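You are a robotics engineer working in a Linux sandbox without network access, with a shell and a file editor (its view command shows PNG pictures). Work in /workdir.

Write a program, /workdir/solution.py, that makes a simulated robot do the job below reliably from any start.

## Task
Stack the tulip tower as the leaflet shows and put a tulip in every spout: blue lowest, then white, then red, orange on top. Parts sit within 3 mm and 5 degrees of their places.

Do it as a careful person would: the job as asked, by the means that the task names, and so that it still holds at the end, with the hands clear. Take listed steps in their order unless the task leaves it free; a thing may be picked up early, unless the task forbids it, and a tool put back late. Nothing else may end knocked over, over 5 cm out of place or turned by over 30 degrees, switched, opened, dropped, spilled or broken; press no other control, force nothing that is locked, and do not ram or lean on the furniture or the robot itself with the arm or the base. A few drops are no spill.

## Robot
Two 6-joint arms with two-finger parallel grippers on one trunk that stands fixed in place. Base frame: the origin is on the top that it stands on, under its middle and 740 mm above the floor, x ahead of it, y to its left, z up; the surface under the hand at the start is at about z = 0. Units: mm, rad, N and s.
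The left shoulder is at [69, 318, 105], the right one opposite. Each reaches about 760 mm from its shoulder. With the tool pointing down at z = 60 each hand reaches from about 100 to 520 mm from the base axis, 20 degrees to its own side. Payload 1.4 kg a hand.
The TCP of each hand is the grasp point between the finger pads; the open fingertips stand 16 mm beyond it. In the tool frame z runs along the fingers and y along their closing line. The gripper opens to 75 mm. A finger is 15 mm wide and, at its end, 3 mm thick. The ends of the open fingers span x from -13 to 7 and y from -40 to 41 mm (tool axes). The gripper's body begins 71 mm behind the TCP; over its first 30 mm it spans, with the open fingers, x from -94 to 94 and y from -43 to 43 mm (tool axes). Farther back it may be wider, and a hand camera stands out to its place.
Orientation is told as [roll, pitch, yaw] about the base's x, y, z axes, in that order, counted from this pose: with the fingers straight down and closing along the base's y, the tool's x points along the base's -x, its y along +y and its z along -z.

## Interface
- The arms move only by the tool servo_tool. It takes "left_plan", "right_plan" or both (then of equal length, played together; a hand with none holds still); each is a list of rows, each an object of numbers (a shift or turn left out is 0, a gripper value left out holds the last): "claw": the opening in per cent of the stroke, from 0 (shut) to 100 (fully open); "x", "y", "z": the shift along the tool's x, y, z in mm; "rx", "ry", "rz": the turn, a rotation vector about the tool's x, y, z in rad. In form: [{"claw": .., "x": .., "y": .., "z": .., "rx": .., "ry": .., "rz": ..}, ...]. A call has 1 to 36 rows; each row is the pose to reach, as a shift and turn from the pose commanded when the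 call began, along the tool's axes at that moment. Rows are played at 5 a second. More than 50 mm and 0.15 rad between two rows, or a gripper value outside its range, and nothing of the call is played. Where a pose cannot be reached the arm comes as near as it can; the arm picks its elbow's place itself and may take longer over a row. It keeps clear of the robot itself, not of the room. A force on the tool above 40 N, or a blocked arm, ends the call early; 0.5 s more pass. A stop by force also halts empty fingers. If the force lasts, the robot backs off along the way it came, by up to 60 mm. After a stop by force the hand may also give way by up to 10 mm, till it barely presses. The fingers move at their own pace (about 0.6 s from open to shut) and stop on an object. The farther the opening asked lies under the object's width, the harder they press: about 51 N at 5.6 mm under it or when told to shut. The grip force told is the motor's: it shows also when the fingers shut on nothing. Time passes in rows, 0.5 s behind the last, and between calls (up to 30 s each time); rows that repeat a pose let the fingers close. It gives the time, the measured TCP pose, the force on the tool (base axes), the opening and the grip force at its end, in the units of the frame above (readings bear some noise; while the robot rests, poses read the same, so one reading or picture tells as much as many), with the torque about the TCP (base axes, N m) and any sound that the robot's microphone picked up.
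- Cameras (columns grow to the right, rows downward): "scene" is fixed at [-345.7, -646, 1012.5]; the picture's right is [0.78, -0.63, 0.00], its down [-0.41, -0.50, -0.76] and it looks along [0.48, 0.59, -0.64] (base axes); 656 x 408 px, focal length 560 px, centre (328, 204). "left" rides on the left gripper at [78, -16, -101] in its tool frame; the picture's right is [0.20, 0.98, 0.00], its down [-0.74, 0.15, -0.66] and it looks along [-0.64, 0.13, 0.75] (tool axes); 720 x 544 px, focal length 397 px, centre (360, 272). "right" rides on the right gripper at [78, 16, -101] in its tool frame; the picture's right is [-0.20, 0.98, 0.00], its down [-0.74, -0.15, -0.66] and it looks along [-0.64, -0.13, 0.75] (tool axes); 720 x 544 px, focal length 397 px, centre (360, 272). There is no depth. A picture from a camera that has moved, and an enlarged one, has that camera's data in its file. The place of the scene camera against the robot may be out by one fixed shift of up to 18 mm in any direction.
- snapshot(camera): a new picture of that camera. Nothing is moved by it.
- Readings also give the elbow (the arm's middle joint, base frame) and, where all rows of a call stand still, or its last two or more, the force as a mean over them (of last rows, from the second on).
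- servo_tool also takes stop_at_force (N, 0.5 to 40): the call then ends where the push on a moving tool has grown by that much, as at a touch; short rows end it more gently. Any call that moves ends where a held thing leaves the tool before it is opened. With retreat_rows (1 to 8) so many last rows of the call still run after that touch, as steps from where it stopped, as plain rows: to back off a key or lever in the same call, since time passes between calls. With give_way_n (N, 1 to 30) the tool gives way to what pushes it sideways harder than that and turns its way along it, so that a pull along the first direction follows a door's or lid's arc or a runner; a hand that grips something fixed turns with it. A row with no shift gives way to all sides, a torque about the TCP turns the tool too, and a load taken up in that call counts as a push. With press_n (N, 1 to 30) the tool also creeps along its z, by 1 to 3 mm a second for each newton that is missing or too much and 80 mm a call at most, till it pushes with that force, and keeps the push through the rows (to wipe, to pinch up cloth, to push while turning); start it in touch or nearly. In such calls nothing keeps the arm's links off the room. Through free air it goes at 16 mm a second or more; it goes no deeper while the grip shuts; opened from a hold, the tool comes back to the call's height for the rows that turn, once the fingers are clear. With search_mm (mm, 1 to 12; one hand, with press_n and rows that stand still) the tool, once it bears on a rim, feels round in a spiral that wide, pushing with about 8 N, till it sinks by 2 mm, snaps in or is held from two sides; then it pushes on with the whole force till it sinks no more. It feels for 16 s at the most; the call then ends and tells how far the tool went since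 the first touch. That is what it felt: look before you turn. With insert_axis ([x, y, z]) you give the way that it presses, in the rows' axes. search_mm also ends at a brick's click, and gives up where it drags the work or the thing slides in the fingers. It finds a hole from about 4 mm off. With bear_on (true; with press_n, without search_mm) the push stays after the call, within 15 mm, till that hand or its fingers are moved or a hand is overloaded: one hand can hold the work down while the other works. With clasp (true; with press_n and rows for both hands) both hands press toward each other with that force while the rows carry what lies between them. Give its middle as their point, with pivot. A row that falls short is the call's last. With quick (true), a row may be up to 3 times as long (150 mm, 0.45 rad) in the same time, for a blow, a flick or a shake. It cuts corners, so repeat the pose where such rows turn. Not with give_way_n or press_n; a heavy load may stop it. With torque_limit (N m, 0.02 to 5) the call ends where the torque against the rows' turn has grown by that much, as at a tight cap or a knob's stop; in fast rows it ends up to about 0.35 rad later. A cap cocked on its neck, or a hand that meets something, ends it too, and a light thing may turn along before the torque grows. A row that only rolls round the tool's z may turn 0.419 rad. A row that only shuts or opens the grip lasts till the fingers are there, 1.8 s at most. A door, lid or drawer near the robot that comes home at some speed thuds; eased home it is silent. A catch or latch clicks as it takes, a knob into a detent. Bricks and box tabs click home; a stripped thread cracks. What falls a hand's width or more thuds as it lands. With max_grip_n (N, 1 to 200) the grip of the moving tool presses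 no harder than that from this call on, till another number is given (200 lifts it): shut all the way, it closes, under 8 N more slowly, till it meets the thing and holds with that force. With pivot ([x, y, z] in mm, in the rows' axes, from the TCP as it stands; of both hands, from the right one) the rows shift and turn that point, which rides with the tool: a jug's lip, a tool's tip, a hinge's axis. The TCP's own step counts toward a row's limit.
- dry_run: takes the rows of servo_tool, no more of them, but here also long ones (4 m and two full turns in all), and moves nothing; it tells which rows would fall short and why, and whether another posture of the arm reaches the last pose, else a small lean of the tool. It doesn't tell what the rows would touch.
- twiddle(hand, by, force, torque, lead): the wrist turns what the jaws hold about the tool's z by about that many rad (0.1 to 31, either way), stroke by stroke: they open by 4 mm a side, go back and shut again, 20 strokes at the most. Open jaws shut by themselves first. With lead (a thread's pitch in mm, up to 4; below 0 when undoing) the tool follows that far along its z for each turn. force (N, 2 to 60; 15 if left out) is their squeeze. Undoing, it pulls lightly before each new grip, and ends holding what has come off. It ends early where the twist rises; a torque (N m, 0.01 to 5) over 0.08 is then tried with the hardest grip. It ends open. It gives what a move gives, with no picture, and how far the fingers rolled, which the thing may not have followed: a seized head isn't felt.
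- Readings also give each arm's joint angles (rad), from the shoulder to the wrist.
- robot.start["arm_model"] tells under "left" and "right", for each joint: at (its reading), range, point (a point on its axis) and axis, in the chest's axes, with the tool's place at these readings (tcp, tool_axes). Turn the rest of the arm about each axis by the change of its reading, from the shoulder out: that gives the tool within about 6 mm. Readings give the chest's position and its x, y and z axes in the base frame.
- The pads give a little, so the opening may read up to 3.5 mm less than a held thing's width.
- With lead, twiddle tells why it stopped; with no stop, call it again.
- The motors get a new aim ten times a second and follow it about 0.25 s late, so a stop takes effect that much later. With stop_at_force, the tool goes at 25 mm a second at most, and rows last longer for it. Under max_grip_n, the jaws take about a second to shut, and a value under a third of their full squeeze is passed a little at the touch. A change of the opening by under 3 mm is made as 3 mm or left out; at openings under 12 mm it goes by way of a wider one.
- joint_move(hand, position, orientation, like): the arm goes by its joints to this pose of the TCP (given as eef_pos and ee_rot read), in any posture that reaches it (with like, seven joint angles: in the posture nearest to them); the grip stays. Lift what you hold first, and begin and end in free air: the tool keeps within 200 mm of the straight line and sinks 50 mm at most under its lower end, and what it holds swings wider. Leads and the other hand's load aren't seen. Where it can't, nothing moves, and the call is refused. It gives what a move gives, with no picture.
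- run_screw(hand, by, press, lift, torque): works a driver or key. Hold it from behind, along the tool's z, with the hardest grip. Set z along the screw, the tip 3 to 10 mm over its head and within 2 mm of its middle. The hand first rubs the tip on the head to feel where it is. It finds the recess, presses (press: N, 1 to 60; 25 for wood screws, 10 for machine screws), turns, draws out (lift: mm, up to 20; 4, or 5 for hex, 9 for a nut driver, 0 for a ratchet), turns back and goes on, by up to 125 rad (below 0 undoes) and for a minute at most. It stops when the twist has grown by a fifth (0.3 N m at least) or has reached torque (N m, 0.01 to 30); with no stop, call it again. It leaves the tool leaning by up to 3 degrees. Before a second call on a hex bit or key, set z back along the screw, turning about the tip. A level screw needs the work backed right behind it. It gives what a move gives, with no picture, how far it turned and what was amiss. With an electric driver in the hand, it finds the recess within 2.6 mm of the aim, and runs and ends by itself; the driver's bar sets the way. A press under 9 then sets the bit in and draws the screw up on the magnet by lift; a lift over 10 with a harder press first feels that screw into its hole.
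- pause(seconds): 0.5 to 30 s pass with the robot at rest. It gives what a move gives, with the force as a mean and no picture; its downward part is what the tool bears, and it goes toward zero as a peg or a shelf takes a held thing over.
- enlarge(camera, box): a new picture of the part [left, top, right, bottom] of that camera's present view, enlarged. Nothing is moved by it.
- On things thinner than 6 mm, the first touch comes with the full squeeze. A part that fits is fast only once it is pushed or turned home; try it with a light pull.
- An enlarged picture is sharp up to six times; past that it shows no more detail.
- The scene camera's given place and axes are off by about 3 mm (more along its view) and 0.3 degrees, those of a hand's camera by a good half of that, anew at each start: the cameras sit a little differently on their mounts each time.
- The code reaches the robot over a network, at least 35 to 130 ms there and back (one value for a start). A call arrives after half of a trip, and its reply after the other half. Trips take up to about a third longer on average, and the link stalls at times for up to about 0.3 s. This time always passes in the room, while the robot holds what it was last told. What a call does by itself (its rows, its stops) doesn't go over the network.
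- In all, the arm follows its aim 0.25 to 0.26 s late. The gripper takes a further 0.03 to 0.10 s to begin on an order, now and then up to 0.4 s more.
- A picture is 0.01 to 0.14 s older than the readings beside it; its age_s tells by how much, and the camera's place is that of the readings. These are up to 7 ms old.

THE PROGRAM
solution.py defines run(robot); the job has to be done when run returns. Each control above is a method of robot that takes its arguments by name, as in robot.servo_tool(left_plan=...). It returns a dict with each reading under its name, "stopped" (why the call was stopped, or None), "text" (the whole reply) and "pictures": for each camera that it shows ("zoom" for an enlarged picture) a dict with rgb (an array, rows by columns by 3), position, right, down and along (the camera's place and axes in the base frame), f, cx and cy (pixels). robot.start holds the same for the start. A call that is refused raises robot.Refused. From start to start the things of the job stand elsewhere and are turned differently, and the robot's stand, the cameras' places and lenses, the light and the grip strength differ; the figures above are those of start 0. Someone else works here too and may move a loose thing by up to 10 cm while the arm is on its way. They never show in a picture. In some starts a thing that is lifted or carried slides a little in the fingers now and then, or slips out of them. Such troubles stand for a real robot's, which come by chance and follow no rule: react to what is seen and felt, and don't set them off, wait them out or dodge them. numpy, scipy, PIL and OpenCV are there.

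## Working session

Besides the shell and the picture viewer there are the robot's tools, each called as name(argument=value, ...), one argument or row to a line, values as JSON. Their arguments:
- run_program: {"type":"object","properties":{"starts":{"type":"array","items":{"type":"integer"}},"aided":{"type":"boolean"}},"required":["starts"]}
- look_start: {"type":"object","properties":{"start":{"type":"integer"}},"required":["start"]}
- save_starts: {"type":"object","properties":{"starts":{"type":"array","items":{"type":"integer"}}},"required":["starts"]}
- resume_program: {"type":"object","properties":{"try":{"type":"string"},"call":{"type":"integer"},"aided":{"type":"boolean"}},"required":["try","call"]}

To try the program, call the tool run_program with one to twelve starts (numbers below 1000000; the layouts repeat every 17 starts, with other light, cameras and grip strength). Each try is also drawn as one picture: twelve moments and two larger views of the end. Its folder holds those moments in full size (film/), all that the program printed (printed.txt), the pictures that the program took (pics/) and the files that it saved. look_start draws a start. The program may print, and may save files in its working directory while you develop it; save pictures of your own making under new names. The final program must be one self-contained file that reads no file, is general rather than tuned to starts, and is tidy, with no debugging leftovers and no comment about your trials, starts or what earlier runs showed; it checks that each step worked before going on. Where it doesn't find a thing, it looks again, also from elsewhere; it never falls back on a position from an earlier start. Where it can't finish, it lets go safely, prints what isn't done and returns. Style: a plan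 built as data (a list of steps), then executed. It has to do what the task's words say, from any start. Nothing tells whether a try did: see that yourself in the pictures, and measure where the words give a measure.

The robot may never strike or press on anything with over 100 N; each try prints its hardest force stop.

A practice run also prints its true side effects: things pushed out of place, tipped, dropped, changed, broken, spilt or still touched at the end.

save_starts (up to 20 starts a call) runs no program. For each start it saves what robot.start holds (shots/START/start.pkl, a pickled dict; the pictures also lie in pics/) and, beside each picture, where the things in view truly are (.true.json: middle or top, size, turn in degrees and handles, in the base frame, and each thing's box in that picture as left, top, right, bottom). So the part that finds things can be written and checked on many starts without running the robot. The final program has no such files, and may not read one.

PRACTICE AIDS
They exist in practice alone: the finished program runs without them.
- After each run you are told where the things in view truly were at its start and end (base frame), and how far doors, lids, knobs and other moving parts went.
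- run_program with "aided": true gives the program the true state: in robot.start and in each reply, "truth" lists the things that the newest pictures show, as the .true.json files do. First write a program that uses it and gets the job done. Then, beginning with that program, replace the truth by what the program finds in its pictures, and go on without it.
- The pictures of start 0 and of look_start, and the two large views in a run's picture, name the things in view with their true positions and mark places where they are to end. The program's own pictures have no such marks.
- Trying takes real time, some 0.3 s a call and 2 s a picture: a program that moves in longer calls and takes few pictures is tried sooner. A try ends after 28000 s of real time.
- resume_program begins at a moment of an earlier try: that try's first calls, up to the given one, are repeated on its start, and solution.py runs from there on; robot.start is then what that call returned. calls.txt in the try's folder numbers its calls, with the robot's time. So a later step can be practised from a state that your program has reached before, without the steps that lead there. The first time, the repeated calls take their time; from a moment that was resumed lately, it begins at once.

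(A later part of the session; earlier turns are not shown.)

```bash
cd /workdir/dev; ls; wc -l p*.py; cat mk.sh; cat ed.py
```

```text
acc.py
acc2.py
acc3.py
cal0.py
cal1.py
cal2.py
cal3.py
cal4.py
cases.py
cs.py
drv.py
drv2.py
drv3.py
dv.py
e1.py
ed.py
ends.py
err0.pkl
err1.py
err17.pkl
err2.py
err3.py
f1.py
f2.py
f3.py
f4.py
f5.py
f6.py
f6r.py
f7.py
f8.py
g1.py
g2.py
g3.py
g4.py
g5.py
g6.py
g7.py
g8.py
h1.py
h2.py
h3.py
k1.py
k2.py
k3.py
k4.py
k5.py
k6.py
k7.py
k8.py
kin0.py
mk.sh
p1_geometry.py
p2_shapes.py
p3_parts.py
p4_vision.py
p4b_finding.py
p5_kinematics.py
p6_arm.py
p7_paths.py
p8_bench.py
p9_grasps.py
p9b_handling.py
p9c_plan.py
par.pkl
pl.py
rp.py
s1.py
t1.py
t10.py
t11.py
t12.py
t13.py
t14.py
t2.py
t3.py
t4.py
t5.py
t6.py
t7.py
t8.py
t9.py
w.py
x1.py
x2.py
x3.py
x4.py
x5.py
z_dev.py
   102 p1_geometry.py
   172 p2_shapes.py
   159 p3_parts.py
   359 p4_vision.py
   113 p4b_finding.py
   106 p5_kinematics.py
   244 p6_arm.py
   109 p7_paths.py
   325 p8_bench.py
   170 p9_grasps.py
   226 p9b_handling.py
   147 p9c_plan.py
     7 pl.py
  2239 total
#!/bin/bash
# usage: mk.sh [extra files]  -> /workdir/solution.py
cd /workdir/dev
cat $(ls p[0-9]*_*.py | tr _ ! | LC_ALL=C sort | tr ! _) "$@" > /workdir/solution.py
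python -m py_compile /workdir/solution.py && wc -l /workdir/solution.py
def sub(f,a,b):
    s=open(f).read(); assert s.count(a)==1,(f,a[:60],s.count(a)); open(f,'w').write(s.replace(a,b))
def cut(f,a,b,new=''):
    """replace from the start of a up to (not including) b"""
    s=open(f).read(); assert s.count(a)==1,(f,a[:60],s.count(a)); i=s.index(a); j=len(s) if b is None else s.index(b,i+1); open(f,'w').write(s[:i]+new+s[j:])
```

```bash
cd /workdir/dev; cat p9b_handling.py
```

```text
# ---------------------------------------------------------------- taking and setting down

ABOVE = 6.0
# Each push: how far past its place a thing is sent, and how far short of it it may then seem.
CHINA_PUSHES, TULIP_PUSHES, TABLE_PUSHES = [(2.5, 1.8), (5, 1.8)], [(1.5, 1.8), (4, 5.5)], [(2, 3), (5, 12)]


def misfit(thing, where):
    """How far a thing's foot is from a place across the way out and along it, and the angle between their axes."""
    gap = thing.pose[:3, 3] - where.pose[:3, 3]
    return norm(np.cross(gap, where.up)), gap @ where.up, angle_between(thing.pose[:3, 2], where.pose[:3, 2])


def tool_for(thing, where, turn, height):
    """The tool's pose that holds a thing at a height over a place."""
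    return shifted(where.pose, where.up * height) @ turn @ inv(thing.local)


@contextlib.contextmanager
def backing_off(arm, refuge, opening=None):
    """After trouble in a tight place the tool goes straight to the pose that refuge gives."""
    try:
        yield
    except Trouble:
        with contextlib.suppress(Trouble):
            arm.jaws(opening or arm.gap)
            arm.glide(refuge(), 5, free=False, least=0.1)
        raise


class Worker:
    """Takes things and sets them down, and checks each part of that by eye or by feel."""

    def __init__(self, bench):
        self.bench, self.planner = bench, Planner(bench)
        self.source = self.target = None

    def look(self, arm, needed, watched=None, radius=95):
        """Measures things and all about them with a hand's camera, and with the other two if they watch a point.

        Gives the fit if the needed things show.
        """
        bench = self.bench
        views = [bench.picture(arm.lens)]
        if watched is not None:
            views += [bench.picture(lens, watched, radius) for lens in (bench.other(arm).lens, bench.scene)]
        rest = [thing for thing in bench.landmarks() if thing is not arm.load]
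        held = arm.load and (arm.load in needed or not needed)
        return bench.fit(views, [rest, [arm.load]] if held else [rest], needed)

    def watch(self, thing, give, where, avoid=(), insist=True):
        """Puts the idle arm out of the way of some postures, where it adds most to the view of a place."""
        bench, arm, kind = self.bench, give.arm, thing.kind
        links = arm.frames(give.postures[1])[0]
        company = arm_shapes(arm.side, links, kind.width) + [(thing.shape, links[6] @ inv(give.grip))]
        points = place(along(where.pose[:3, 3], where.up), [
            out * (0.7 * kind.width + 3) + EZ * (where.entry(kind) + z) for out in ring(8) for z in (-8, 8, 24, 40)])

        def merit(lens, solids):
            known = 0.05 * np.eye(3)
            for each in (lens, bench.scene, arm.lens.at(links[6] @ arm.camera.local)):
                sight = unit(points.mean(0) - each.eye)
                known += each.sees(points, solids).mean() * (np.eye(3) - np.outer(sight, sight))
            return -np.log(np.trace(np.linalg.inv(known))) / 2

        bench.station(bench.other(arm), merit, [points.mean(0)], [*avoid, *give.postures], company, insist)

    def take(self, thing, access):
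        bench, arm, kind = self.bench, access.arm, thing.kind
        where = Place(thing.parent, thing.local if thing.seat is None else thing.seat)
        arm.jaws(kind.opening)
        bench.move(arm, access.postures[2:])
        self.sight(arm, thing, where)
        start = arm.tool.pose
        with backing_off(arm, lambda: start, kind.opening):
            for share in (0,) if where.parent else (0.55, 0):
                arm.glide(thing.pose @ access.turn @ access.grip @ frame(share * access.back), 7)
                self.sight(arm, thing, where)
            goal = thing.pose @ access.turn @ access.grip
            arm.settle(goal, goal[:3, 3], 2.5)
            arm.jaws(0)
            if not -6.5 < arm.gap - kind.width < 4:
                raise Trouble(f"the grip on the {kind.name} is amiss")
        thing.local = thing.local @ access.turn
        bench.attach(thing, arm)
        self.source, lifted = where, shifted(arm.tool.pose, where.up * (where.entry(kind) + CLEAR))
        with backing_off(arm, lambda: lifted):
            arm.glide(lifted, 5, free=False, least=0.8)

    def sight(self, arm, thing, where):
        """Measures a thing that is to be taken; if it doesn't show, it or what it stands on is missing."""
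        bench, root, kind = self.bench, thing.chain()[-1], thing.kind
        fit = self.look(arm, [root])
        seen = bench.read_tulip(thing, fit.views[0]) if fit and kind.is_tulip and thing is not root else SOME_TULIP
        if not fit or not seen or (seen is not kind and fit.denies([thing])):
            gone = thing if fit else root
            bench.lose(gone, [where] * (gone is not root))
            raise Trouble(f"the {gone.kind.name} is not where it was")
        if seen not in (kind, SOME_TULIP) and root.kind is HOLDER:
            bench.read_holder(root)
            raise Trouble(f"what was taken for a {kind.name} looks like a {seen.name}")

    def give(self, arm, where):
        bench, thing = self.bench, arm.load
        kind, entry = thing.kind, where.entry(thing.kind)
        self.target = where
        for _ in range(3):
            access, = self.planner.options(thing, where, arm)
            if access.cost == np.inf:
                raise Trouble(f"the {kind.name} can't be set down as it is held")
            bench.move(arm, access.postures[1:2])
            with contextlib.suppress(Trouble):
                self.watch(thing, access, where, insist=False)
            self.measure(arm, where)
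            if norm(offset(inv(access.grip), thing.local, np.zeros(3)) * (1, 1, 1, 60, 60, 60)) < 5:
                break

        def raised():
            return shifted(arm.tool.pose, where.up * (entry + CLEAR - misfit(thing, where)[1]))

        with backing_off(arm, raised):
            self.insert(arm, where, access.turn)
        arm.jaws(kind.opening)
        bench.put(thing, where)
        away = arm.tool.pose @ frame(access.back)
        with contextlib.suppress(Trouble), backing_off(arm, lambda: away):
            arm.glide(away, 7, least=0.5)
        self.confirm(thing, where, arm)

    def measure(self, arm, where):
        """How the held thing lies to a place. Over a seat, both have to show."""
        thing = arm.load
        if not self.look(arm, [thing, where.parent] if where.parent else [], where.mouth(thing.kind)) and where.parent:
            if not self.look(arm, [where.parent], where.mouth(thing.kind)):
                self.bench.lose(where.parent.chain()[-1])
                raise Trouble(f"the {where.parent.kind.name} is not where it was")
            thing.doubt = thing.doubt + 6 * thing.play
            raise Trouble(f"the {thing.kind.name} doesn't show in the hand")
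        return misfit(thing, where)

    def line_up(self, arm, where, turn):
        """Brings the held thing just over a place, and in line with it if that is a seat."""
        thing = arm.load
        height = where.entry(thing.kind) + ABOVE
        arm.glide(tool_for(thing, where, turn, height), 5)
        for _ in range(4 if where.parent else 0):
            across, _, lean = self.measure(arm, where)
            if across > 1.0 or lean > 1.5 * DEG:
                arm.settle(tool_for(thing, where, turn, height), thing.pose[:3, 3], 0.8, where.up)
            if across < 2.0 and lean < 2.5 * DEG:
                break

    def insert(self, arm, where, turn):
        """Pushes the held thing home; if it meets the rim, it is lined up anew.

        A hand that presses down creeps outward, so china is drawn a little inward meanwhile.
        """
        thing = arm.load
        entry, pushes = where.entry(thing.kind), TULIP_PUSHES if thing.kind.is_tulip else CHINA_PUSHES
        inward = unit((arm.shoulder - where.pose[:3, 3]) * (1, 1, 0)) * (not thing.kind.is_tulip)
        for _ in range(4):
            self.line_up(arm, where, turn)
            if entry > 12:
                arm.glide(tool_for(thing, where, turn, entry - 12), 3, free=False)
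                if misfit(thing, where)[1] > entry - 5:
                    continue
            for push, short in pushes if where.parent else TABLE_PUSHES:
                arm.glide(shifted(tool_for(thing, where, turn, -push), inward), 3, free=False, least=0.5)
                across, height, _ = self.measure(arm, where)
                if height < short and (not where.parent or (height > -3.5 and across < 3.5)):
                    return
                if where.parent and not -3.5 < height < entry - 2.5:
                    break
        raise Trouble(f"the {thing.kind.name} doesn't go home")

    def confirm(self, thing, where, arm=None):
        """Checks that a thing is at a place, and that it sits well if that is a seat.

        It looks from where the arm is, if one is given, and then from elsewhere.
        """
        bench, shun = self.bench, []
        for viewer in (arm, None):
            bench.put(thing, where)
            if not viewer:
                viewer = bench.nearest_arm(thing.centre)
                bench.inspect(viewer, thing, shun)
            seen = self.look(viewer, [thing], where.mouth(thing.kind))
            shun.append(viewer.lens.eye)
            limits = (3.5, 3, 6.5 * DEG) if thing.kind.is_tulip else (2.5, 2, 3 * DEG)
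            if seen and (not where.parent or np.all(np.abs(misfit(thing, where)) < limits)):
                thing.seat = where.seat if where.parent else None
                return
        if not seen:
            bench.lose(thing)
        raise Trouble(f"the {thing.kind.name} {'sits askew' if seen else 'is not where it was left'}")

    def notice_slips(self):
        """Tells by the jaws whether a load is gone, or has slid down to a narrower part of it."""
        for arm in self.bench.arms:
            thing = arm.load
            if thing and arm.gap < 2:
                near = [where for where in (self.source, self.target) if where and where.parent
                        and norm(where.mouth(thing.kind) - thing.pose[:3, 3]) < 70]
                print(f"The {thing.kind.name} has slipped from the hand.")
                self.bench.lose(thing, near)
            elif thing and arm.gap < arm.hold - 4:
                thing.local = inv(arm.tool.pose) @ shifted(thing.pose, -25 * EZ)
                self.bench.attach(thing, arm)
                thing.doubt = turned(spread((5, 5, 12), 5), inv(arm.tool.pose))
                self.look(arm, [thing], thing.centre)

    def find_missing(self):
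        """Seeks what is missing: in the seats where it might be, on the table near its last place, and everywhere."""
        bench = self.bench
        while bench.clues:
            thing, point, places = bench.clues.pop()
            for where in places:
                if thing not in bench.things:
                    with contextlib.suppress(Trouble):
                        self.confirm(thing, where)
                    bench.clues = [clue for clue in bench.clues if clue[0] is not thing]
            for spots in (SPOTS[norm(SPOTS - point * (1, 1, 0)) < 170], SPOTS, SPOTS):
                if thing not in bench.things:
                    bench.search(spots)
```

```bash
cd /workdir/dev; cat p4b_finding.py p6_arm.py
```

```text
# ---------------------------------------------------------------- vision: finding things on the table

@dataclass(eq=False)
class Thing(Body):
    """A body of a kind. If it is seated, seat is that seat on the parent, and rest how it should lie there."""
    kind: Kind = None
    seat: np.ndarray = None
    rest: np.ndarray = None

    def become(self, other):
        vars(self).update(vars(other))

    def paint_as(self, kind):
        self.kind, self.shape = kind, kind.shape

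    def loosen(self):
        """Allows for what may have changed since it was last seen."""
        if self.seat is None:
            self.doubt = self.doubt + self.play
        else:
            self.local, self.doubt = self.rest, self.play


def turned(doubt, pose):
    """A doubt in a pose's own axes, told in those of its parent."""
    both = np.kron(np.eye(2), pose[:3, :3])
    return both @ doubt @ both.T


def seated(kind, parent, seat):
    """A thing in a seat of another; in a leaning seat it droops."""
    play = spread(0.5, (1.8, 1.8, 1)) if kind.is_tulip else spread((0.5, 0.5, 0.3), (0.25, 0.25, 1.2))
    rest = nudged(seat, np.r_[0, 0, 0, unit(np.cross(EZ, seat[:3, 2])) * DROOP], place(seat, 12 * EZ))
    return Thing(rest, turned(play, seat), kind.shape, 12 * EZ, parent, turned(play, seat), kind, seat, rest)


def table_doubt(thing, shift, turn):
    """The doubt about a thing that rests on the table."""
    upright = abs(thing.local[2, 2]) > 0.99
    doubt = spread((shift, shift, 0.3 if upright else 1.5), (0.1, 0.1, turn) if upright else (2, 2, turn))
    return doubt + spread((0, 0, 2), (0.3, 1.5, 0)) * (thing.shape is LEAFLET.shape)


def standing(kind, pose=np.eye(4), shift=2.0, turn=1.0):
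    thing = Thing(pose, shape=kind.shape, kind=kind, play=spread((0.8, 0.8, 0), (0, 0, 0.4)))
    thing.doubt = table_doubt(thing, shift, turn)
    return thing


def whole(group):
    """The kind of the first of some things, with the others on it."""
    root, shape = group[0], Shape()
    if len(group) == 1:
        return copy.copy(root.kind)
    for thing in group:
        shape.add(thing.shape, inv(root.pose) @ thing.pose)
    return Kind(root.kind.name, shape.done(), root.kind.telltales, 1)


def leads(view, kind, spots, known):
    """The spots at which a kind's telltale paints show outside the known bodies, best first and well apart."""
    mask = np.zeros(view.size[::-1], np.uint8)
    for body in known:
        for corners in body.shape.corners:
            points = place(body.pose, corners)
            if ((points - view.eye) @ view.pose[:3, 2]).min() > 5:
                cv2.fillConvexPoly(mask, cv2.convexHull(np.rint(view.project(points)).astype(np.int32)), 1)
    mask = cv2.dilate(mask, np.ones((5, 5), np.uint8))
    points = spots + EZ * (12 if kind.is_tulip else kind.shape.middle[2])
    points = points[view.shows(view.project(points))]
    pixels, covers = view.project(points), []
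    for paint, share in itertools.product(kind.telltales, (0.4, 0.75)):
        half = share * kind.shape.reach * view.scale(points)[:, None]
        (x0, y0), (x1, y1) = (np.clip(np.rint(pixels + way * half), 0, view.size).astype(int).T for way in (-1, 1))
        total = cv2.integral(view.paint[paint] * (1 - mask))
        covers.append((total[y1, x1] - total[y0, x1] - total[y1, x0] + total[y0, x0]) / (4 * half[:, 0] ** 2))
    strength, found = np.exp(np.log(np.maximum(covers, 0.0005)).mean(0)), []
    while len(points) and strength.max() > 0.012 and len(found) < 8:
        found.append(points[strength.argmax()] * (1, 1, 0))
        strength = strength * (norm(points - points[strength.argmax()]) > max(0.8 * kind.shape.reach, 50))
    return found


def guesses(view, kind, spot, rests):
    """Poses of a kind near a spot, each with how well it lies on the picture's paints."""
    for rest in rests:
        whole = 360 // kind.turns if abs(rest[2, 2]) > 0.99 else 360
        for yaw in np.arange(-30, 31, 10) if kind.shape is LEAFLET.shape else np.arange(0, whole, 15):
            pose = spin(EZ * yaw * DEG) @ rest
            middle = spot + place(pose, kind.shape.middle) * EZ
            pose = shifted(pose, middle - place(pose, kind.shape.middle))
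            edges = Edges(view, kind.shape, pose, Solids([(kind.shape, pose)]), 110)
            if len(edges.points):
                shift, score = best_shifts(view, [edges], max(42, 0.55 * kind.shape.reach) * edges.scale)
                ray = view.rays(view.project(middle[None]) + shift)[0]
                if ray[2] < -0.1:
                    yield score, shifted(pose, view.eye + ray * (middle - view.eye)[2] / ray[2] - middle)


def recognise(view, kinds, spot, known, fallen):
    """The share of edges that show, the kind and the pose of what fits best near a spot."""
    results, sight = [(0, None, None)], np.r_[unit(spot - view.eye), 0, 0, 0]
    for kind in kinds:
        options = guesses(view, kind, spot, kind.rests if fallen else kind.rests[:1])
        for _, pose in sorted(options, key=lambda option: -option[0])[:4 if fallen else 3]:
            trial, thing = view.at(view.pose), standing(kind, pose, 0.06 * kind.shape.reach, 8)
            trial.camera.pivot, trial.camera.doubt = np.zeros(3), np.outer(sight, sight) * 12 ** 2 + spread(0.01, 0.001)
            fit = Fit([(trial, [thing])], known, Search((1,), (8, 6, 4, 3, 2, 2)))
            count, trust, _ = fit.tally()
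            results.append((trust / (count + 5) * ramp(count, 20, 80), kind, thing.pose))
    return max(results, key=lambda result: result[0])


# ---------------------------------------------------------------- an arm: where it truly is, and how to move it

class Trouble(Exception):
    """Something is not as the step expects it."""


USUAL_ANGLES = np.array([0, 0.3, -0.3, 0.7, 0, 0])
SAFE_ANGLES = np.array([(-2, -2, -1.15, -2, -1.35, -3), (2, 2, 2, 2, 1.35, 3)])
FRICTION_LEAD = np.array([6, 13, 14, 14, 12, 10]) / 1000
JERK = 0.002
STIFFNESS = np.array([80, 80, 80, 13, 10, 10]) * 1000.0
GRIP_FORCE = 45
SURPRISE = 25
JOINT_SETS = np.array(list(itertools.product((0, 1), repeat=6)))[1:]
ERROR_SIZES = np.r_[[3 * DEG] * 6, [0.008] * 6, [0.006] * 6, [0.0015] * 6,
                    13, 13, 5, [0.3 * DEG] * 3, [2.5] * 3, [0.2 * DEG] * 3, [1.2] * 3, [0.25 * DEG] * 3]
OFFSETS, GAINS, BOWS, BACKLASH, STAND, WRIST_FIT, LOCAL = (slice(k, k + 6) for k in range(0, 42, 6))


def step_pose(step):
    return frame(step[..., :3], rot(step[..., 3:]))


def pose_step(pose):
    return np.concatenate([pose[..., :3, 3], rotvec(pose[..., :3, :3])], -1)


class Arm:
    """One arm. It learns the errors of its readings from its camera and leads its joints past their friction.

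    Motor angles are those that are read and commanded; angles and poses are the true ones.
    """

    def __init__(self, robot, name):
        self.robot, self.name, self.side = robot, name, SIDES[name]
        self.shoulder = SHOULDER * [1, self.side, 1]
        ranges = np.array(robot.start["arm_model"][name]["range"])[JOINTS]
        self.limits = np.sort((ranges.T - JOINT_ZERO) * joint_signs(self.side), 0)
        self.errors, self.doubt = np.zeros(len(ERROR_SIZES)), np.diag(ERROR_SIZES ** 2)
        self.errors[BACKLASH] = -0.0012
        self.way, self.sag, self.slack = np.zeros(6), np.zeros(6), FRICTION_LEAD.copy()
        self.tool = Body(self.told_pose(robot.start), pivot=np.zeros(3), play=spread(1.2, 0.25))
        self.camera = Body(inv(self.tool.local) @ camera_pose(robot.start["pictures"][name]), parent=self.tool)
        self.lens = Lens(name, robot.start["pictures"][name], self.camera)
        self.motors = self.aim = link_angles(self.side, self.tool.local)[0]
        self.load, self.hold, self.sore = None, 0.0, []
        self.read(robot.start)

    def told_pose(self, reply):
        turn = Rotation.from_euler("xyz", reply[self.name + "_ee_rot"]).as_matrix()
        return frame(reply[self.name + "_eef_pos"], turn @ TOOL_DOWN)

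    def bend(self, motors, way, errors):
        out = motors - USUAL_ANGLES
        return errors[..., OFFSETS] + (errors[..., GAINS] + errors[..., BOWS] * out) * out + errors[..., BACKLASH] * way

    def motors_for(self, angles, way=0):
        return angles - self.bend(angles - self.errors[OFFSETS], way, self.errors)

    def frames(self, angles, errors=None):
        errors = self.errors if errors is None else errors
        frames = step_pose(errors[..., STAND])[..., None, :, :] @ link_frames(self.side, angles)
        frames[:, 6] = frames[:, 6] @ step_pose(errors[..., WRIST_FIT] + errors[..., LOCAL])
        return frames

    def solve(self, poses, margin=0.0):
        """The angles for tool poses; NaN where they are out of reach or within margin of a joint's stop."""
        hand = step_pose(self.errors[WRIST_FIT] + self.errors[LOCAL])
        angles = link_angles(self.side, inv(step_pose(self.errors[STAND])) @ poses @ inv(hand))
        angles[~(self.leeway(angles) > margin)] = np.nan
        return angles

    def leeway(self, angles):
        """How far the nearest stop is; the arm's dead points count as stops."""
        motors = self.motors_for(angles)
        low, high = np.maximum(self.limits[0], SAFE_ANGLES[0]), np.minimum(self.limits[1], SAFE_ANGLES[1])
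        pitch = np.cumsum(motors[..., 1:4], -1)
        out = (LINK_STEPS[1, 0] + UPPER_ARM * np.sin(pitch[..., 0]) + FOREARM[0] * np.cos(pitch[..., 1])
               + FOREARM[2] * np.sin(pitch[..., 1]) + WRIST * np.cos(pitch[..., 2]))
        return np.minimum(np.minimum(motors - low, high - motors).min(-1) - 0.02, (out - 40) / 200)

    def read(self, reply):
        motors = link_angles(self.side, self.told_pose(reply))[0]
        keep = np.ones(len(ERROR_SIZES))
        keep[LOCAL] = np.exp(-norm(motors - self.motors) / 0.3)
        self.errors = self.errors * keep
        self.doubt = self.doubt * np.outer(keep, keep) + np.diag((1 - keep ** 2) * ERROR_SIZES ** 2)
        self.doubt[LOCAL, LOCAL] += spread(0.3, 0.05)
        self.motors, self.gap = motors, reply[self.name + "_finger_gap"]
        self.predict()

    def predict(self):
        tries = self.errors + np.r_[[0 * ERROR_SIZES], np.diag(ERROR_SIZES) * 1e-3]
        angles = self.motors + self.bend(self.motors, self.way, tries)
        frames = self.frames(angles, tries)
        self.angles, self.links, tools = angles[0], frames[0], frames[:, 6]
        steps = np.c_[tools[1:, :3, 3] - tools[0, :3, 3], rotvec(tools[1:, :3, :3] @ tools[0, :3, :3].T)]
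        self.effects = steps.T / (ERROR_SIZES * 1e-3)
        self.tool.local, self.tool.doubt = tools[0], self.effects @ self.doubt @ self.effects.T

    def learn(self):
        """Takes over what a fit has found out about the tool's pose; a surprise puts the earlier lessons in doubt."""
        found, change = self.tool.local, offset(self.links[6], self.tool.local, self.links[6, :3, 3])
        if change @ np.linalg.solve(self.effects @ self.doubt @ self.effects.T, change) > SURPRISE:
            self.doubt = self.doubt + np.diag((0.15 * ERROR_SIZES) ** 2)
        expected = self.effects @ self.doubt @ self.effects.T
        gain = self.doubt @ self.effects.T @ np.linalg.inv(expected)
        self.doubt = self.doubt - gain @ (expected - self.tool.doubt) @ gain.T
        for _ in range(2):
            self.errors = self.errors + gain @ offset(self.links[6], found, self.links[6, :3, 3])
            self.predict()

    def shapes(self, links=None):
        links = self.links if links is None else links
        return arm_shapes(self.side, links, self.gap)

    def bodies(self):
        back = inv(self.links[6])
        return [Body(back @ pose, shape=shape, parent=self.tool) for shape, pose in self.shapes()]

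    @property
    def spare(self):
        """The extra room that the doubt about its place calls for."""
        return min(2 * np.sqrt(np.linalg.eigvalsh(self.tool.doubt[:3, :3])[-1]), 25)

    def take_command(self):
        """Makes the commanded pose known, by a joint move to where the hand is."""
        pose = link_frames(self.side, self.motors)[0, 6]
        self.aim, self.way, self.sag = self.motors, np.zeros(6), np.zeros(6)
        like = np.insert(self.motors * joint_signs(self.side) + JOINT_ZERO, 2, 0)
        turn = Rotation.from_matrix(pose[:3, :3] @ TOOL_DOWN).as_euler("xyz")
        with contextlib.suppress(self.robot.Refused):
            self.robot.joint_move(hand=self.name, position=pose[:3, 3].tolist(), orientation=turn.tolist(),
                                  like=like.tolist())
        self.read(self.robot.pause(seconds=0.5))

    def rows(self, aims):
        """The rows of a call for commanded motor angles; their turns go on counting past half a turn."""
        poses = link_frames(self.side, np.r_[[self.aim], aims])[:, 6]
        steps = pose_step(inv(poses[0]) @ poses[1:])
        for before, turn in zip(steps[:, 3:], steps[1:, 3:]):
            turn[:] = min(turn, turn - 2 * np.pi * unit(turn), key=lambda option: norm(option - before))
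        return [dict(zip(("x", "y", "z", "rx", "ry", "rz"), row)) for row in steps.tolist()]

    def allows(self, path):
        """Whether the robot's own controller would let the arm go along a path."""
        aims = self.motors_for(path[np.unique(np.linspace(0, len(path) - 1, 30).astype(int))])
        try:
            verdict = self.robot.dry_run(**{self.name + "_plan": self.rows(aims)})
        except self.robot.Refused:
            return False
        return self.name + " hand would fall short" not in verdict

    def play(self, aims, opening=None, **options):
        """Plays rows of commanded motor angles, with more put between those that lie too far apart."""
        ends = np.r_[[self.aim], aims]
        poses = link_frames(self.side, ends)[:, 6]
        steps = pose_step(inv(poses[:-1]) @ poses[1:])
        counts = np.maximum(norm(steps[:, :3]) / 46, norm(steps[:, 3:]) / 0.135).astype(int) + 2
        aims = np.concatenate([np.linspace(*pair)[1:] for pair in zip(ends, ends[1:], counts)])
        while len(aims):
            rows = self.rows(aims[:36])
            rows = list(itertools.takewhile(lambda row: norm([row["rx"], row["ry"], row["rz"]]) < 2.4, rows))
            if opening is not None:
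                rows = [dict(row, claw=float(np.clip(opening / OPEN_GAP * 100, 0, 100))) for row in rows]
            try:
                reply = self.robot.servo_tool(**{self.name + "_plan": rows}, **options)
            except self.robot.Refused as refusal:
                self.take_command()
                raise Trouble(f"the {self.name} arm refused: {refusal}") from None
            self.aim, aims = aims[len(rows) - 1], aims[len(rows):]
            self.read(reply)
            if reply["stopped"] or "out of reach" in reply["text"] or abs(self.motors - self.aim).max() > 0.08:
                self.take_command()
                raise Trouble(f"the {self.name} arm stopped: {reply['stopped'] or 'it fell short'}")

    def jaws(self, opening):
        if abs(opening - self.gap) > 3:
            self.play(np.array([self.aim] * 2), opening, max_grip_n=GRIP_FORCE)

    def burden(self, path):
        """How far the load's weight holds each motor back, for rows of angles."""
        if not self.load:
            return 0
        tries = path[:, None] + 1e-3 * np.eye(7, 6)
        centre = np.r_[place(self.load.local, self.load.shape.middle), 1]
        heights = (self.frames(tries.reshape(-1, 6))[:, 6, 2] @ centre).reshape(-1, 7)
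        return (heights[:, :6] - heights[:, 6:]) / 1e-3 * self.load.kind.weight / STIFFNESS

    def drive(self, path, opening=None, extra=0.0, free=True):
        """Goes through rows of angles with each moving motor ahead by its friction, and ends without that lead."""
        path = np.where(abs(path - self.angles).max(0) > 0.0015, path, self.angles)
        motors, ways, reached, way = [], [], self.angles, np.zeros(6)
        for angles in path:
            going = abs(angles - reached) > 0.001
            way, reached = np.where(going, np.sign(angles - reached), way), np.where(going, angles, reached)
            self.way = np.where(going, way, self.way)
            motors.append(self.motors_for(reached, self.way))
            ways.append(way)
        aims = [self.motors + 0.6 * ways[0] * self.slack] + list(motors + np.array(ways) * (self.slack + extra))
        far = abs(motors[-1] - self.motors).max() > 0.15
        aims = np.array(aims + aims[-1:] * 2 + motors[-1:])
        self.play(aims + self.sag + self.burden(aims), opening)
        if free:
            short = np.clip(motors[-1] - self.motors, -0.015, 0.015) + way * extra
            self.sag = self.sag + (0.35 if far else 0.15) * short
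            self.slack = np.clip(self.slack + 0.1 * short * way, 0.4 * FRICTION_LEAD, 2 * FRICTION_LEAD)

    def settle(self, pose, point, tolerance, axis=np.zeros(3)):
        """Trims the tool toward a pose with the few joints that help most, as the joints move by jerks.

        What counts is the error at a point, and less so along an axis if one is given.
        """
        weights = np.zeros((6, 6))
        weights[:3] = (np.eye(3) - 0.6 * np.outer(axis, axis)) @ self.tool.lever(point[None])[0]
        weights[3:, 3:] = 40 * np.eye(3)
        owed = np.zeros(6)
        for _ in range(8):
            error = weights @ offset(self.tool.pose, pose, self.tool.anchor)
            if norm(error) < tolerance:
                break
            effects = weights @ self.effects[:, OFFSETS] * JOINT_SETS[:, None]
            changes = np.linalg.pinv(effects) @ error
            left = norm(error - (effects @ changes[..., None])[..., 0]) ** 2
            costs = left + np.sum((JERK * effects) ** 2, (1, 2)) + np.sum((15 * changes) ** 2, 1)
            change, before = changes[costs.argmin()], self.angles
            self.drive((before + change)[None], extra=np.maximum(owed * np.sign(change), 0))
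            owed = np.where(abs(self.angles - before) < 0.5 * abs(change), owed + 0.002 * np.sign(change), 0)
        return norm(weights @ offset(self.tool.pose, pose, self.tool.anchor))

    def line(self, start, end, step):
        change = offset(start, end, start[:3, 3])
        count = int(max(norm(change[:3]), 250 * norm(change[3:])) / step) + 1
        return self.solve(np.array([blend(start, end, (k + 1) / count) for k in range(count)]))

    def glide(self, pose, step=5.0, free=True, least=1.0):
        """Moves the tool straight to a pose, or a least share of the way, step mm a row; free if it touches nothing."""
        path = self.line(self.tool.pose, pose, step)
        within = np.cumprod(~np.isnan(path[:, 0])).astype(bool)
        if within.mean() < least:
            raise Trouble(f"the {self.name} arm can't reach")
        self.drive(path[within], free=free)
```

```bash
cd /workdir/dev; cat p3_parts.py p9c_plan.py
```

```text
# ---------------------------------------------------------------- the things of the job; origins are at their feet

SPOUT_LEAN, DROOP = 35 * DEG, 3.7 * DEG
SPOUT = [(-36, 4, WHITE), (-32, 7.2, WHITE), (-8.9, 7.2, BLUE), (-5.4, 7.2, WHITE), (0, 8.7, WHITE)]
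SPOUT_CIRCLES = [(-8.9, 7.2), (-5.4, 7.2), (0, 8.7), (0, 6.2)]


def spout_frames(width):
    """The mouths of a tier's spouts, z pointing out of them."""
    mouth = frame((width / np.sqrt(2) + 21.1, 0, 45.9), rot(EY * SPOUT_LEAN))
    return [quarter @ spin(EZ * np.pi / 4) @ mouth for quarter in QUARTERS]


def tier_shape(width, foot, hollow):
    shape = Shape()
    shape.foot(foot, 9)
    shape.block(width, 9, 50.8, PAINTED, 0.3)
    shape.decorate(width, 0.809 * width, 13.6, 45.3)
    shape.rim(width + 0.5, hollow, 50.8, 58, BLUE, 0.2)
    for mouth in spout_frames(width):
        shape.lathe(mouth, SPOUT, SPOUT_CIRCLES)
        shape.string(place(mouth, -29 * EZ), place(mouth, -5 * EZ), 9)
    for quarter in QUARTERS:
        shape.string(place(quarter, (width / 2 - 11, width / 2 - 11, 12)),
                     place(quarter, (width / 2 - 11, width / 2 - 11, 48)), 14)
    return shape.done()


def plinth_shape():
    shape = Shape(3.0)
    shape.block(114.3, 0, 13, WHITE, 0.5)
    shape.block(105.9, 13, 15.5, BLUE, 0.2)
    shape.block(90, 15.5, 51.8, PAINTED, 0.5)
    shape.decorate(90, 73, 20.1, 47.5)
    shape.rim(79.2, 45.4, 51.8, 60, WHITE, 0.4)
    return shape.done()


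def spire_shape():
    shape = Shape(1.2)
    shape.foot(25.8, 7.6)
    shape.block(33.3, 7.6, 29.8, PAINTED, 0.4)
    shape.decorate(33.3, 26.8, 10.3, 27.5)
    neck = [(29.8, 13.6, BLUE), (36.3, 7.25, WHITE), (61.1, 7.25, BLUE), (64.8, 7.25, WHITE), (70, 8.6, WHITE)]
    shape.lathe(np.eye(4), neck, [row[:2] for row in neck] + [(70, 6)])
    shape.string(40 * EZ, 64 * EZ, 9)
    shape.string(17 * EZ, 17 * EZ, 22)
    return shape.done()


TULIP_HEAD = [(83, 3.5), (84.5, 7.5), (87, 9.5), (91, 11.2), (96, 12), (101, 11.9), (107, 11)]
TULIP_MIDDLE, TULIP_TOP = 98, 115
HOLES = [np.array([x, y, 8.5]) for x in (-23, 23) for y in (-69, -23, 23, 69)]
HOLE_DEPTH = 23.5


def tulip_shape(paint):
    shape = Shape(1.5)
    shape.lathe(np.eye(4), [(0, 1.4, GREEN), (1.6, 2.7, GREEN), (83, 2.7, GREEN)], [(0, 1.2)])
    shape.lathe(np.eye(4), [(*row, paint) for row in TULIP_HEAD])
    shape.lathe(np.eye(4), [(107, 11, BLACK), (TULIP_TOP, 9.5, BLACK)], outlined=False)
    shape.string(3 * EZ, 80 * EZ, 3.5, 7)
    shape.string(94 * EZ, 105 * EZ, 12)
    return shape.done()


def holder_shape():
    shape = Shape(1.5)
    shape.box((-42.4, -88.3, 0), (42.4, 88.3, 32), BEECH, bevel=0.3)
    for hole in HOLES:
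        shape.circle(frame(hole + HOLE_DEPTH * EZ), 3.6)
    return shape.done()


def leaflet_shape():
    shape = Shape(8.0)
    shape.box((0, -202, 0), (1.5, 202, 305), WHITE, spin(EY * 0.52), 0)
    shape.box((2, -202, 0), (150, 202, 1.5), OTHER, bevel=None)
    return shape.done()


def resting_poses(shape, balance):
    """The poses in which a shape can lie on the table, tipped about its y; balance is the height of its weight."""
    outline = shape.vertices[:, [0, 2]]
    hull, poses = ConvexHull(outline), []
    for (x, z, depth), ends in zip(hull.equations, hull.simplices):
        first, second = (outline[ends] - (0, balance)) @ (z, -x)
        if first * second < 0 and x > -1e-6 and abs(first - second) > 15:
            turn = spin(EY * np.arctan2(x, -z))
            poses.append(shifted(turn, -place(turn, shape.middle) * (1, 1, 0) - depth * EZ))
    return sorted(poses, key=lambda pose: -pose[2, 2])


def grip_pose(tilt, x, z, short=0.0):
    """The tool's pose in a thing's frame: leaning by tilt degrees, and stopping short of the point x, 0, z."""
    return frame((x, 0, z), rot(-tilt * DEG * EY) @ TOOL_DOWN) @ frame(-short * EZ)


@dataclass(eq=False)
class Kind:
    """What a thing looks like, how it can lie, how to take it, and the seats that it offers to others.

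    Grips are pairs of a tool pose and its cost; width is what they hold; entry is how deep it goes into a seat.
    """
    name: str
    shape: Shape
    telltales: tuple
    turns: int = 4
    rests: list = field(default_factory=lambda: [np.eye(4)])
    width: float = 0.0
    grips: list = ()
    entry: float = 0.0
    seats: dict = field(default_factory=dict)
    weight: float = 0.1

    @property
    def is_tulip(self):
        return self.turns > 4

    @property
    def opening(self):
        return min(self.width + (15 if self.is_tulip else 20), OPEN_GAP)


def tier_kind(name, width, foot, hollow, weight):
    shape = tier_shape(width, foot, hollow)
    seats = {"top": [frame(50.2 * EZ)], "spout": [mouth @ frame(-SPOUT_DEPTH * EZ) for mouth in spout_frames(width)]}
    grips = [(grip_pose(*row), min(((row[0] - 25) / 22) ** 2, 9)) for row in TIER_GRIPS]
    return Kind(name, shape, (BLUE, WHITE), 4, resting_poses(shape, 31), width, grips, 7.2, seats, weight)


def tulip_kind(name, paint):
    shape = tulip_shape(paint)
    grips = [(grip_pose(tilt, 0, TULIP_MIDDLE, short), ((tilt - 15) / 35) ** 2 + abs(short) / 7)
             for short, tilts in TULIP_GRIPS.items() for tilt in tilts]
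    return Kind(name, shape, (paint, GREEN), 72, resting_poses(shape, 82)[:1], 23, grips, SPOUT_DEPTH)


TOOL_DOWN = np.diag([-1.0, 1, -1])
TIER_GRIPS = [(-50, -1, 67), (-45, -4, 66), (-38, -6, 64), (-30, -6, 61), (-20, -6, 59), (-10, -4, 56), (0, -3, 53),
              (10, -3, 50), (20, -2, 47), (30, -1, 46), (40, 0, 47), (50, 0, 50), (60, 2, 53), (70, 6, 54)]
TULIP_GRIPS = {0: range(-20, 121, 10), 9: range(40, 121, 10), -15: range(30, 81, 10), -28: range(35, 71, 5),
               -40: range(45, 71, 5)}
OPEN_GAP = 75.0
SPOUT_DEPTH = 30.0
PLINTH = Kind("plinth", plinth_shape(), (BLUE, WHITE), seats={"top": [frame(51.2 * EZ)]})
LARGE = tier_kind("large tier", 58, 44, 40.8, 1.9)
MEDIUM = tier_kind("medium tier", 50, 39.3, 33.5, 1.45)
SMALL = tier_kind("small tier", 42, 32, 27, 1.05)
SPIRE = Kind("spire", spire_shape(), (BLUE, WHITE), 4, resting_poses(spire_shape(), 24), 33.3,
             [(grip_pose(tilt, 0, 25, 7), ((tilt - 25) / 30) ** 2) for tilt in range(0, 100, 8)], 7.2,
             {"spout": [frame((70 - SPOUT_DEPTH) * EZ)]}, 0.3)
TULIPS = {paint: tulip_kind(name + " tulip", paint) for paint, name in
          ((BLUE, "blue"), (WHITE, "white"), (RED, "red"), (ORANGE, "orange"), (YELLOW, "yellow"))}
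SOME_TULIP = tulip_kind("tulip", BLOSSOM)
HOLDER = Kind("holder", holder_shape(), (RED, YELLOW, BEECH), 2, seats={"hole": [frame(hole) for hole in HOLES]})
LEAFLET = Kind("leaflet", leaflet_shape(), (WHITE, WHITE), 1)


# ---------------------------------------------------------------- the plan

@dataclass
class Step:
    """Fill all seats of one sort on a base with things of a kind."""
    kind: Kind
    base: Kind
    seat: str

    def __str__(self):
        return f"{self.kind.name} in every {self.seat} of the {self.base.name}"


STACKING = [Step(LARGE, PLINTH, "top"),
            Step(MEDIUM, LARGE, "top"),
            Step(SMALL, MEDIUM, "top"),
            Step(SPIRE, SMALL, "top")]
PLAN = STACKING + [Step(TULIPS[BLUE], LARGE, "spout"),
                   Step(TULIPS[WHITE], MEDIUM, "spout"),
                   Step(TULIPS[RED], SMALL, "spout"),
                   Step(TULIPS[ORANGE], SPIRE, "spout")]
PATIENCE, ROUNDS, CRAMPED = 10, 3, 9.0


class Job(Worker):
    """Carries out the steps of the plan, and takes up again what goes wrong."""

    def placed(self, step):
        return [thing for thing in self.bench.all(step.kind)
                if thing.seat is not None and thing.parent.kind is step.base]

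    def done(self, step):
        return len(self.placed(step)) == len(step.base.seats[step.seat])

    def making_room(self):
        """The move that takes a part out of the way early if the growing tower would bar it, or None."""
        plinth, seat, foreseen = self.bench.all(PLINTH)[0], np.eye(4), {}
        for step in STACKING:
            seat = seat @ step.base.seats[step.seat][0]
            for thing in self.bench.all(step.kind):
                if not self.done(step):
                    later = Planner(self.bench, foreseen)
                    now, then = (min(access.cost for access in planner.options(thing))
                                 for planner in (self.planner, later))
                    if then > max(CRAMPED, now + 3):
                        with contextlib.suppress(Trouble):
                            return self.planner.detour([thing], [Place(plinth, seat)], later)
                    foreseen[thing] = plinth.pose @ seat

    def next_move(self, step):
        bench = self.bench
        if not bench.all(step.base) or not bench.all(PLINTH):
            bench.search(SPOTS)
            raise Trouble("the tower is missing")
        base = bench.all(step.base)[0]
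        places = self.planner.free_places(base, step.seat)
        for arm in bench.arms:
            if arm.load and arm.load.kind is step.kind:
                return self.planner.choose([arm.load], places, arm)
            if arm.load:
                return self.planner.shelve(arm)
        things = [thing for thing in bench.all(step.kind)
                  if thing not in self.placed(step) and len(bench.group(thing)) == 1]
        if not things:
            for holder in bench.all(HOLDER) * step.kind.is_tulip:
                bench.read_holder(holder)
            bench.search(SPOTS)
            raise Trouble(f"a {step.kind.name} is missing")
        askew = [thing for thing in things if thing.parent is base]
        return self.making_room() or self.planner.choose(askew or things, places)

    def carry(self, thing, take, give, where):
        arm = give.arm
        try:
            if not arm.load:
                self.watch(thing, give, where, take.postures)
                self.take(thing, take)
            self.give(arm, where)
            for each in self.bench.arms:
                each.sore.clear()
        except Trouble:
            self.notice_slips()
            arm.sore.append((give if arm.load or take.postures is None else take).postures[0])
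            raise

    def persist(self, action, finished):
        """Repeats an action till it has finished its work, or has had too much trouble. Tells whether it has."""
        troubles = 0
        while not finished() and troubles < PATIENCE:
            try:
                self.notice_slips()
                action()
            except Trouble as trouble:
                print(f"Trying again, as {trouble}.")
                troubles += 1
        return finished()

    def survey(self):
        return self.persist(self.bench.survey, lambda: self.bench.surveyed)

    def fulfil(self, step):
        def advance():
            self.find_missing()
            self.carry(*self.next_move(step))

        return self.persist(advance, lambda: self.done(step))

    def audit(self):
        """Looks at the whole tower, and more closely at each of its parts that doesn't show plainly."""
        bench = self.bench
        for plinth in bench.all(PLINTH):
            parts, fit = [thing for thing in bench.group(plinth) if thing.seat is not None], None
            points = np.array([thing.centre for thing in [plinth] + parts])
            with contextlib.suppress(Trouble):
                for arm in bench.arms:
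                    bench.station(arm, lambda lens, solids: lens.sees(points, solids, 40).mean()
                                  + bench.scene.sees(points, solids, 40).mean(), [points.mean(0)])
                fit = self.look(bench.arms[0], [plinth], points.mean(0), 200)
            for thing in parts:
                if thing in bench.things and not (fit and fit.shows([thing])):
                    with contextlib.suppress(Trouble):
                        self.confirm(thing, Place(thing.parent, thing.seat))

    def let_go(self):
        """Sets down what the hands still hold, and takes them clear of the tower."""
        bench = self.bench
        for arm in bench.arms:
            self.persist(lambda: arm.load and self.carry(*self.planner.shelve(arm)), lambda: not arm.load)
        for arm, plinth in itertools.product(bench.arms, bench.all(PLINTH)):
            with contextlib.suppress(Trouble):
                bench.station(arm, lambda lens, _: min(norm((lens.eye - plinth.centre)[:2]), 400) / 400)


def run(robot):
    job = Job(Bench(robot))
    if job.survey():
        for _ in range(ROUNDS):
            if not all(job.fulfil(step) for step in PLAN):
                break
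            job.audit()
            if all(job.done(step) for step in PLAN):
                break
    job.let_go()
    undone = [step for step in PLAN if not job.done(step)]
    print("\n".join(f"Not done: {step}." for step in undone) or "The tower is stacked, with a tulip in every spout.")
```

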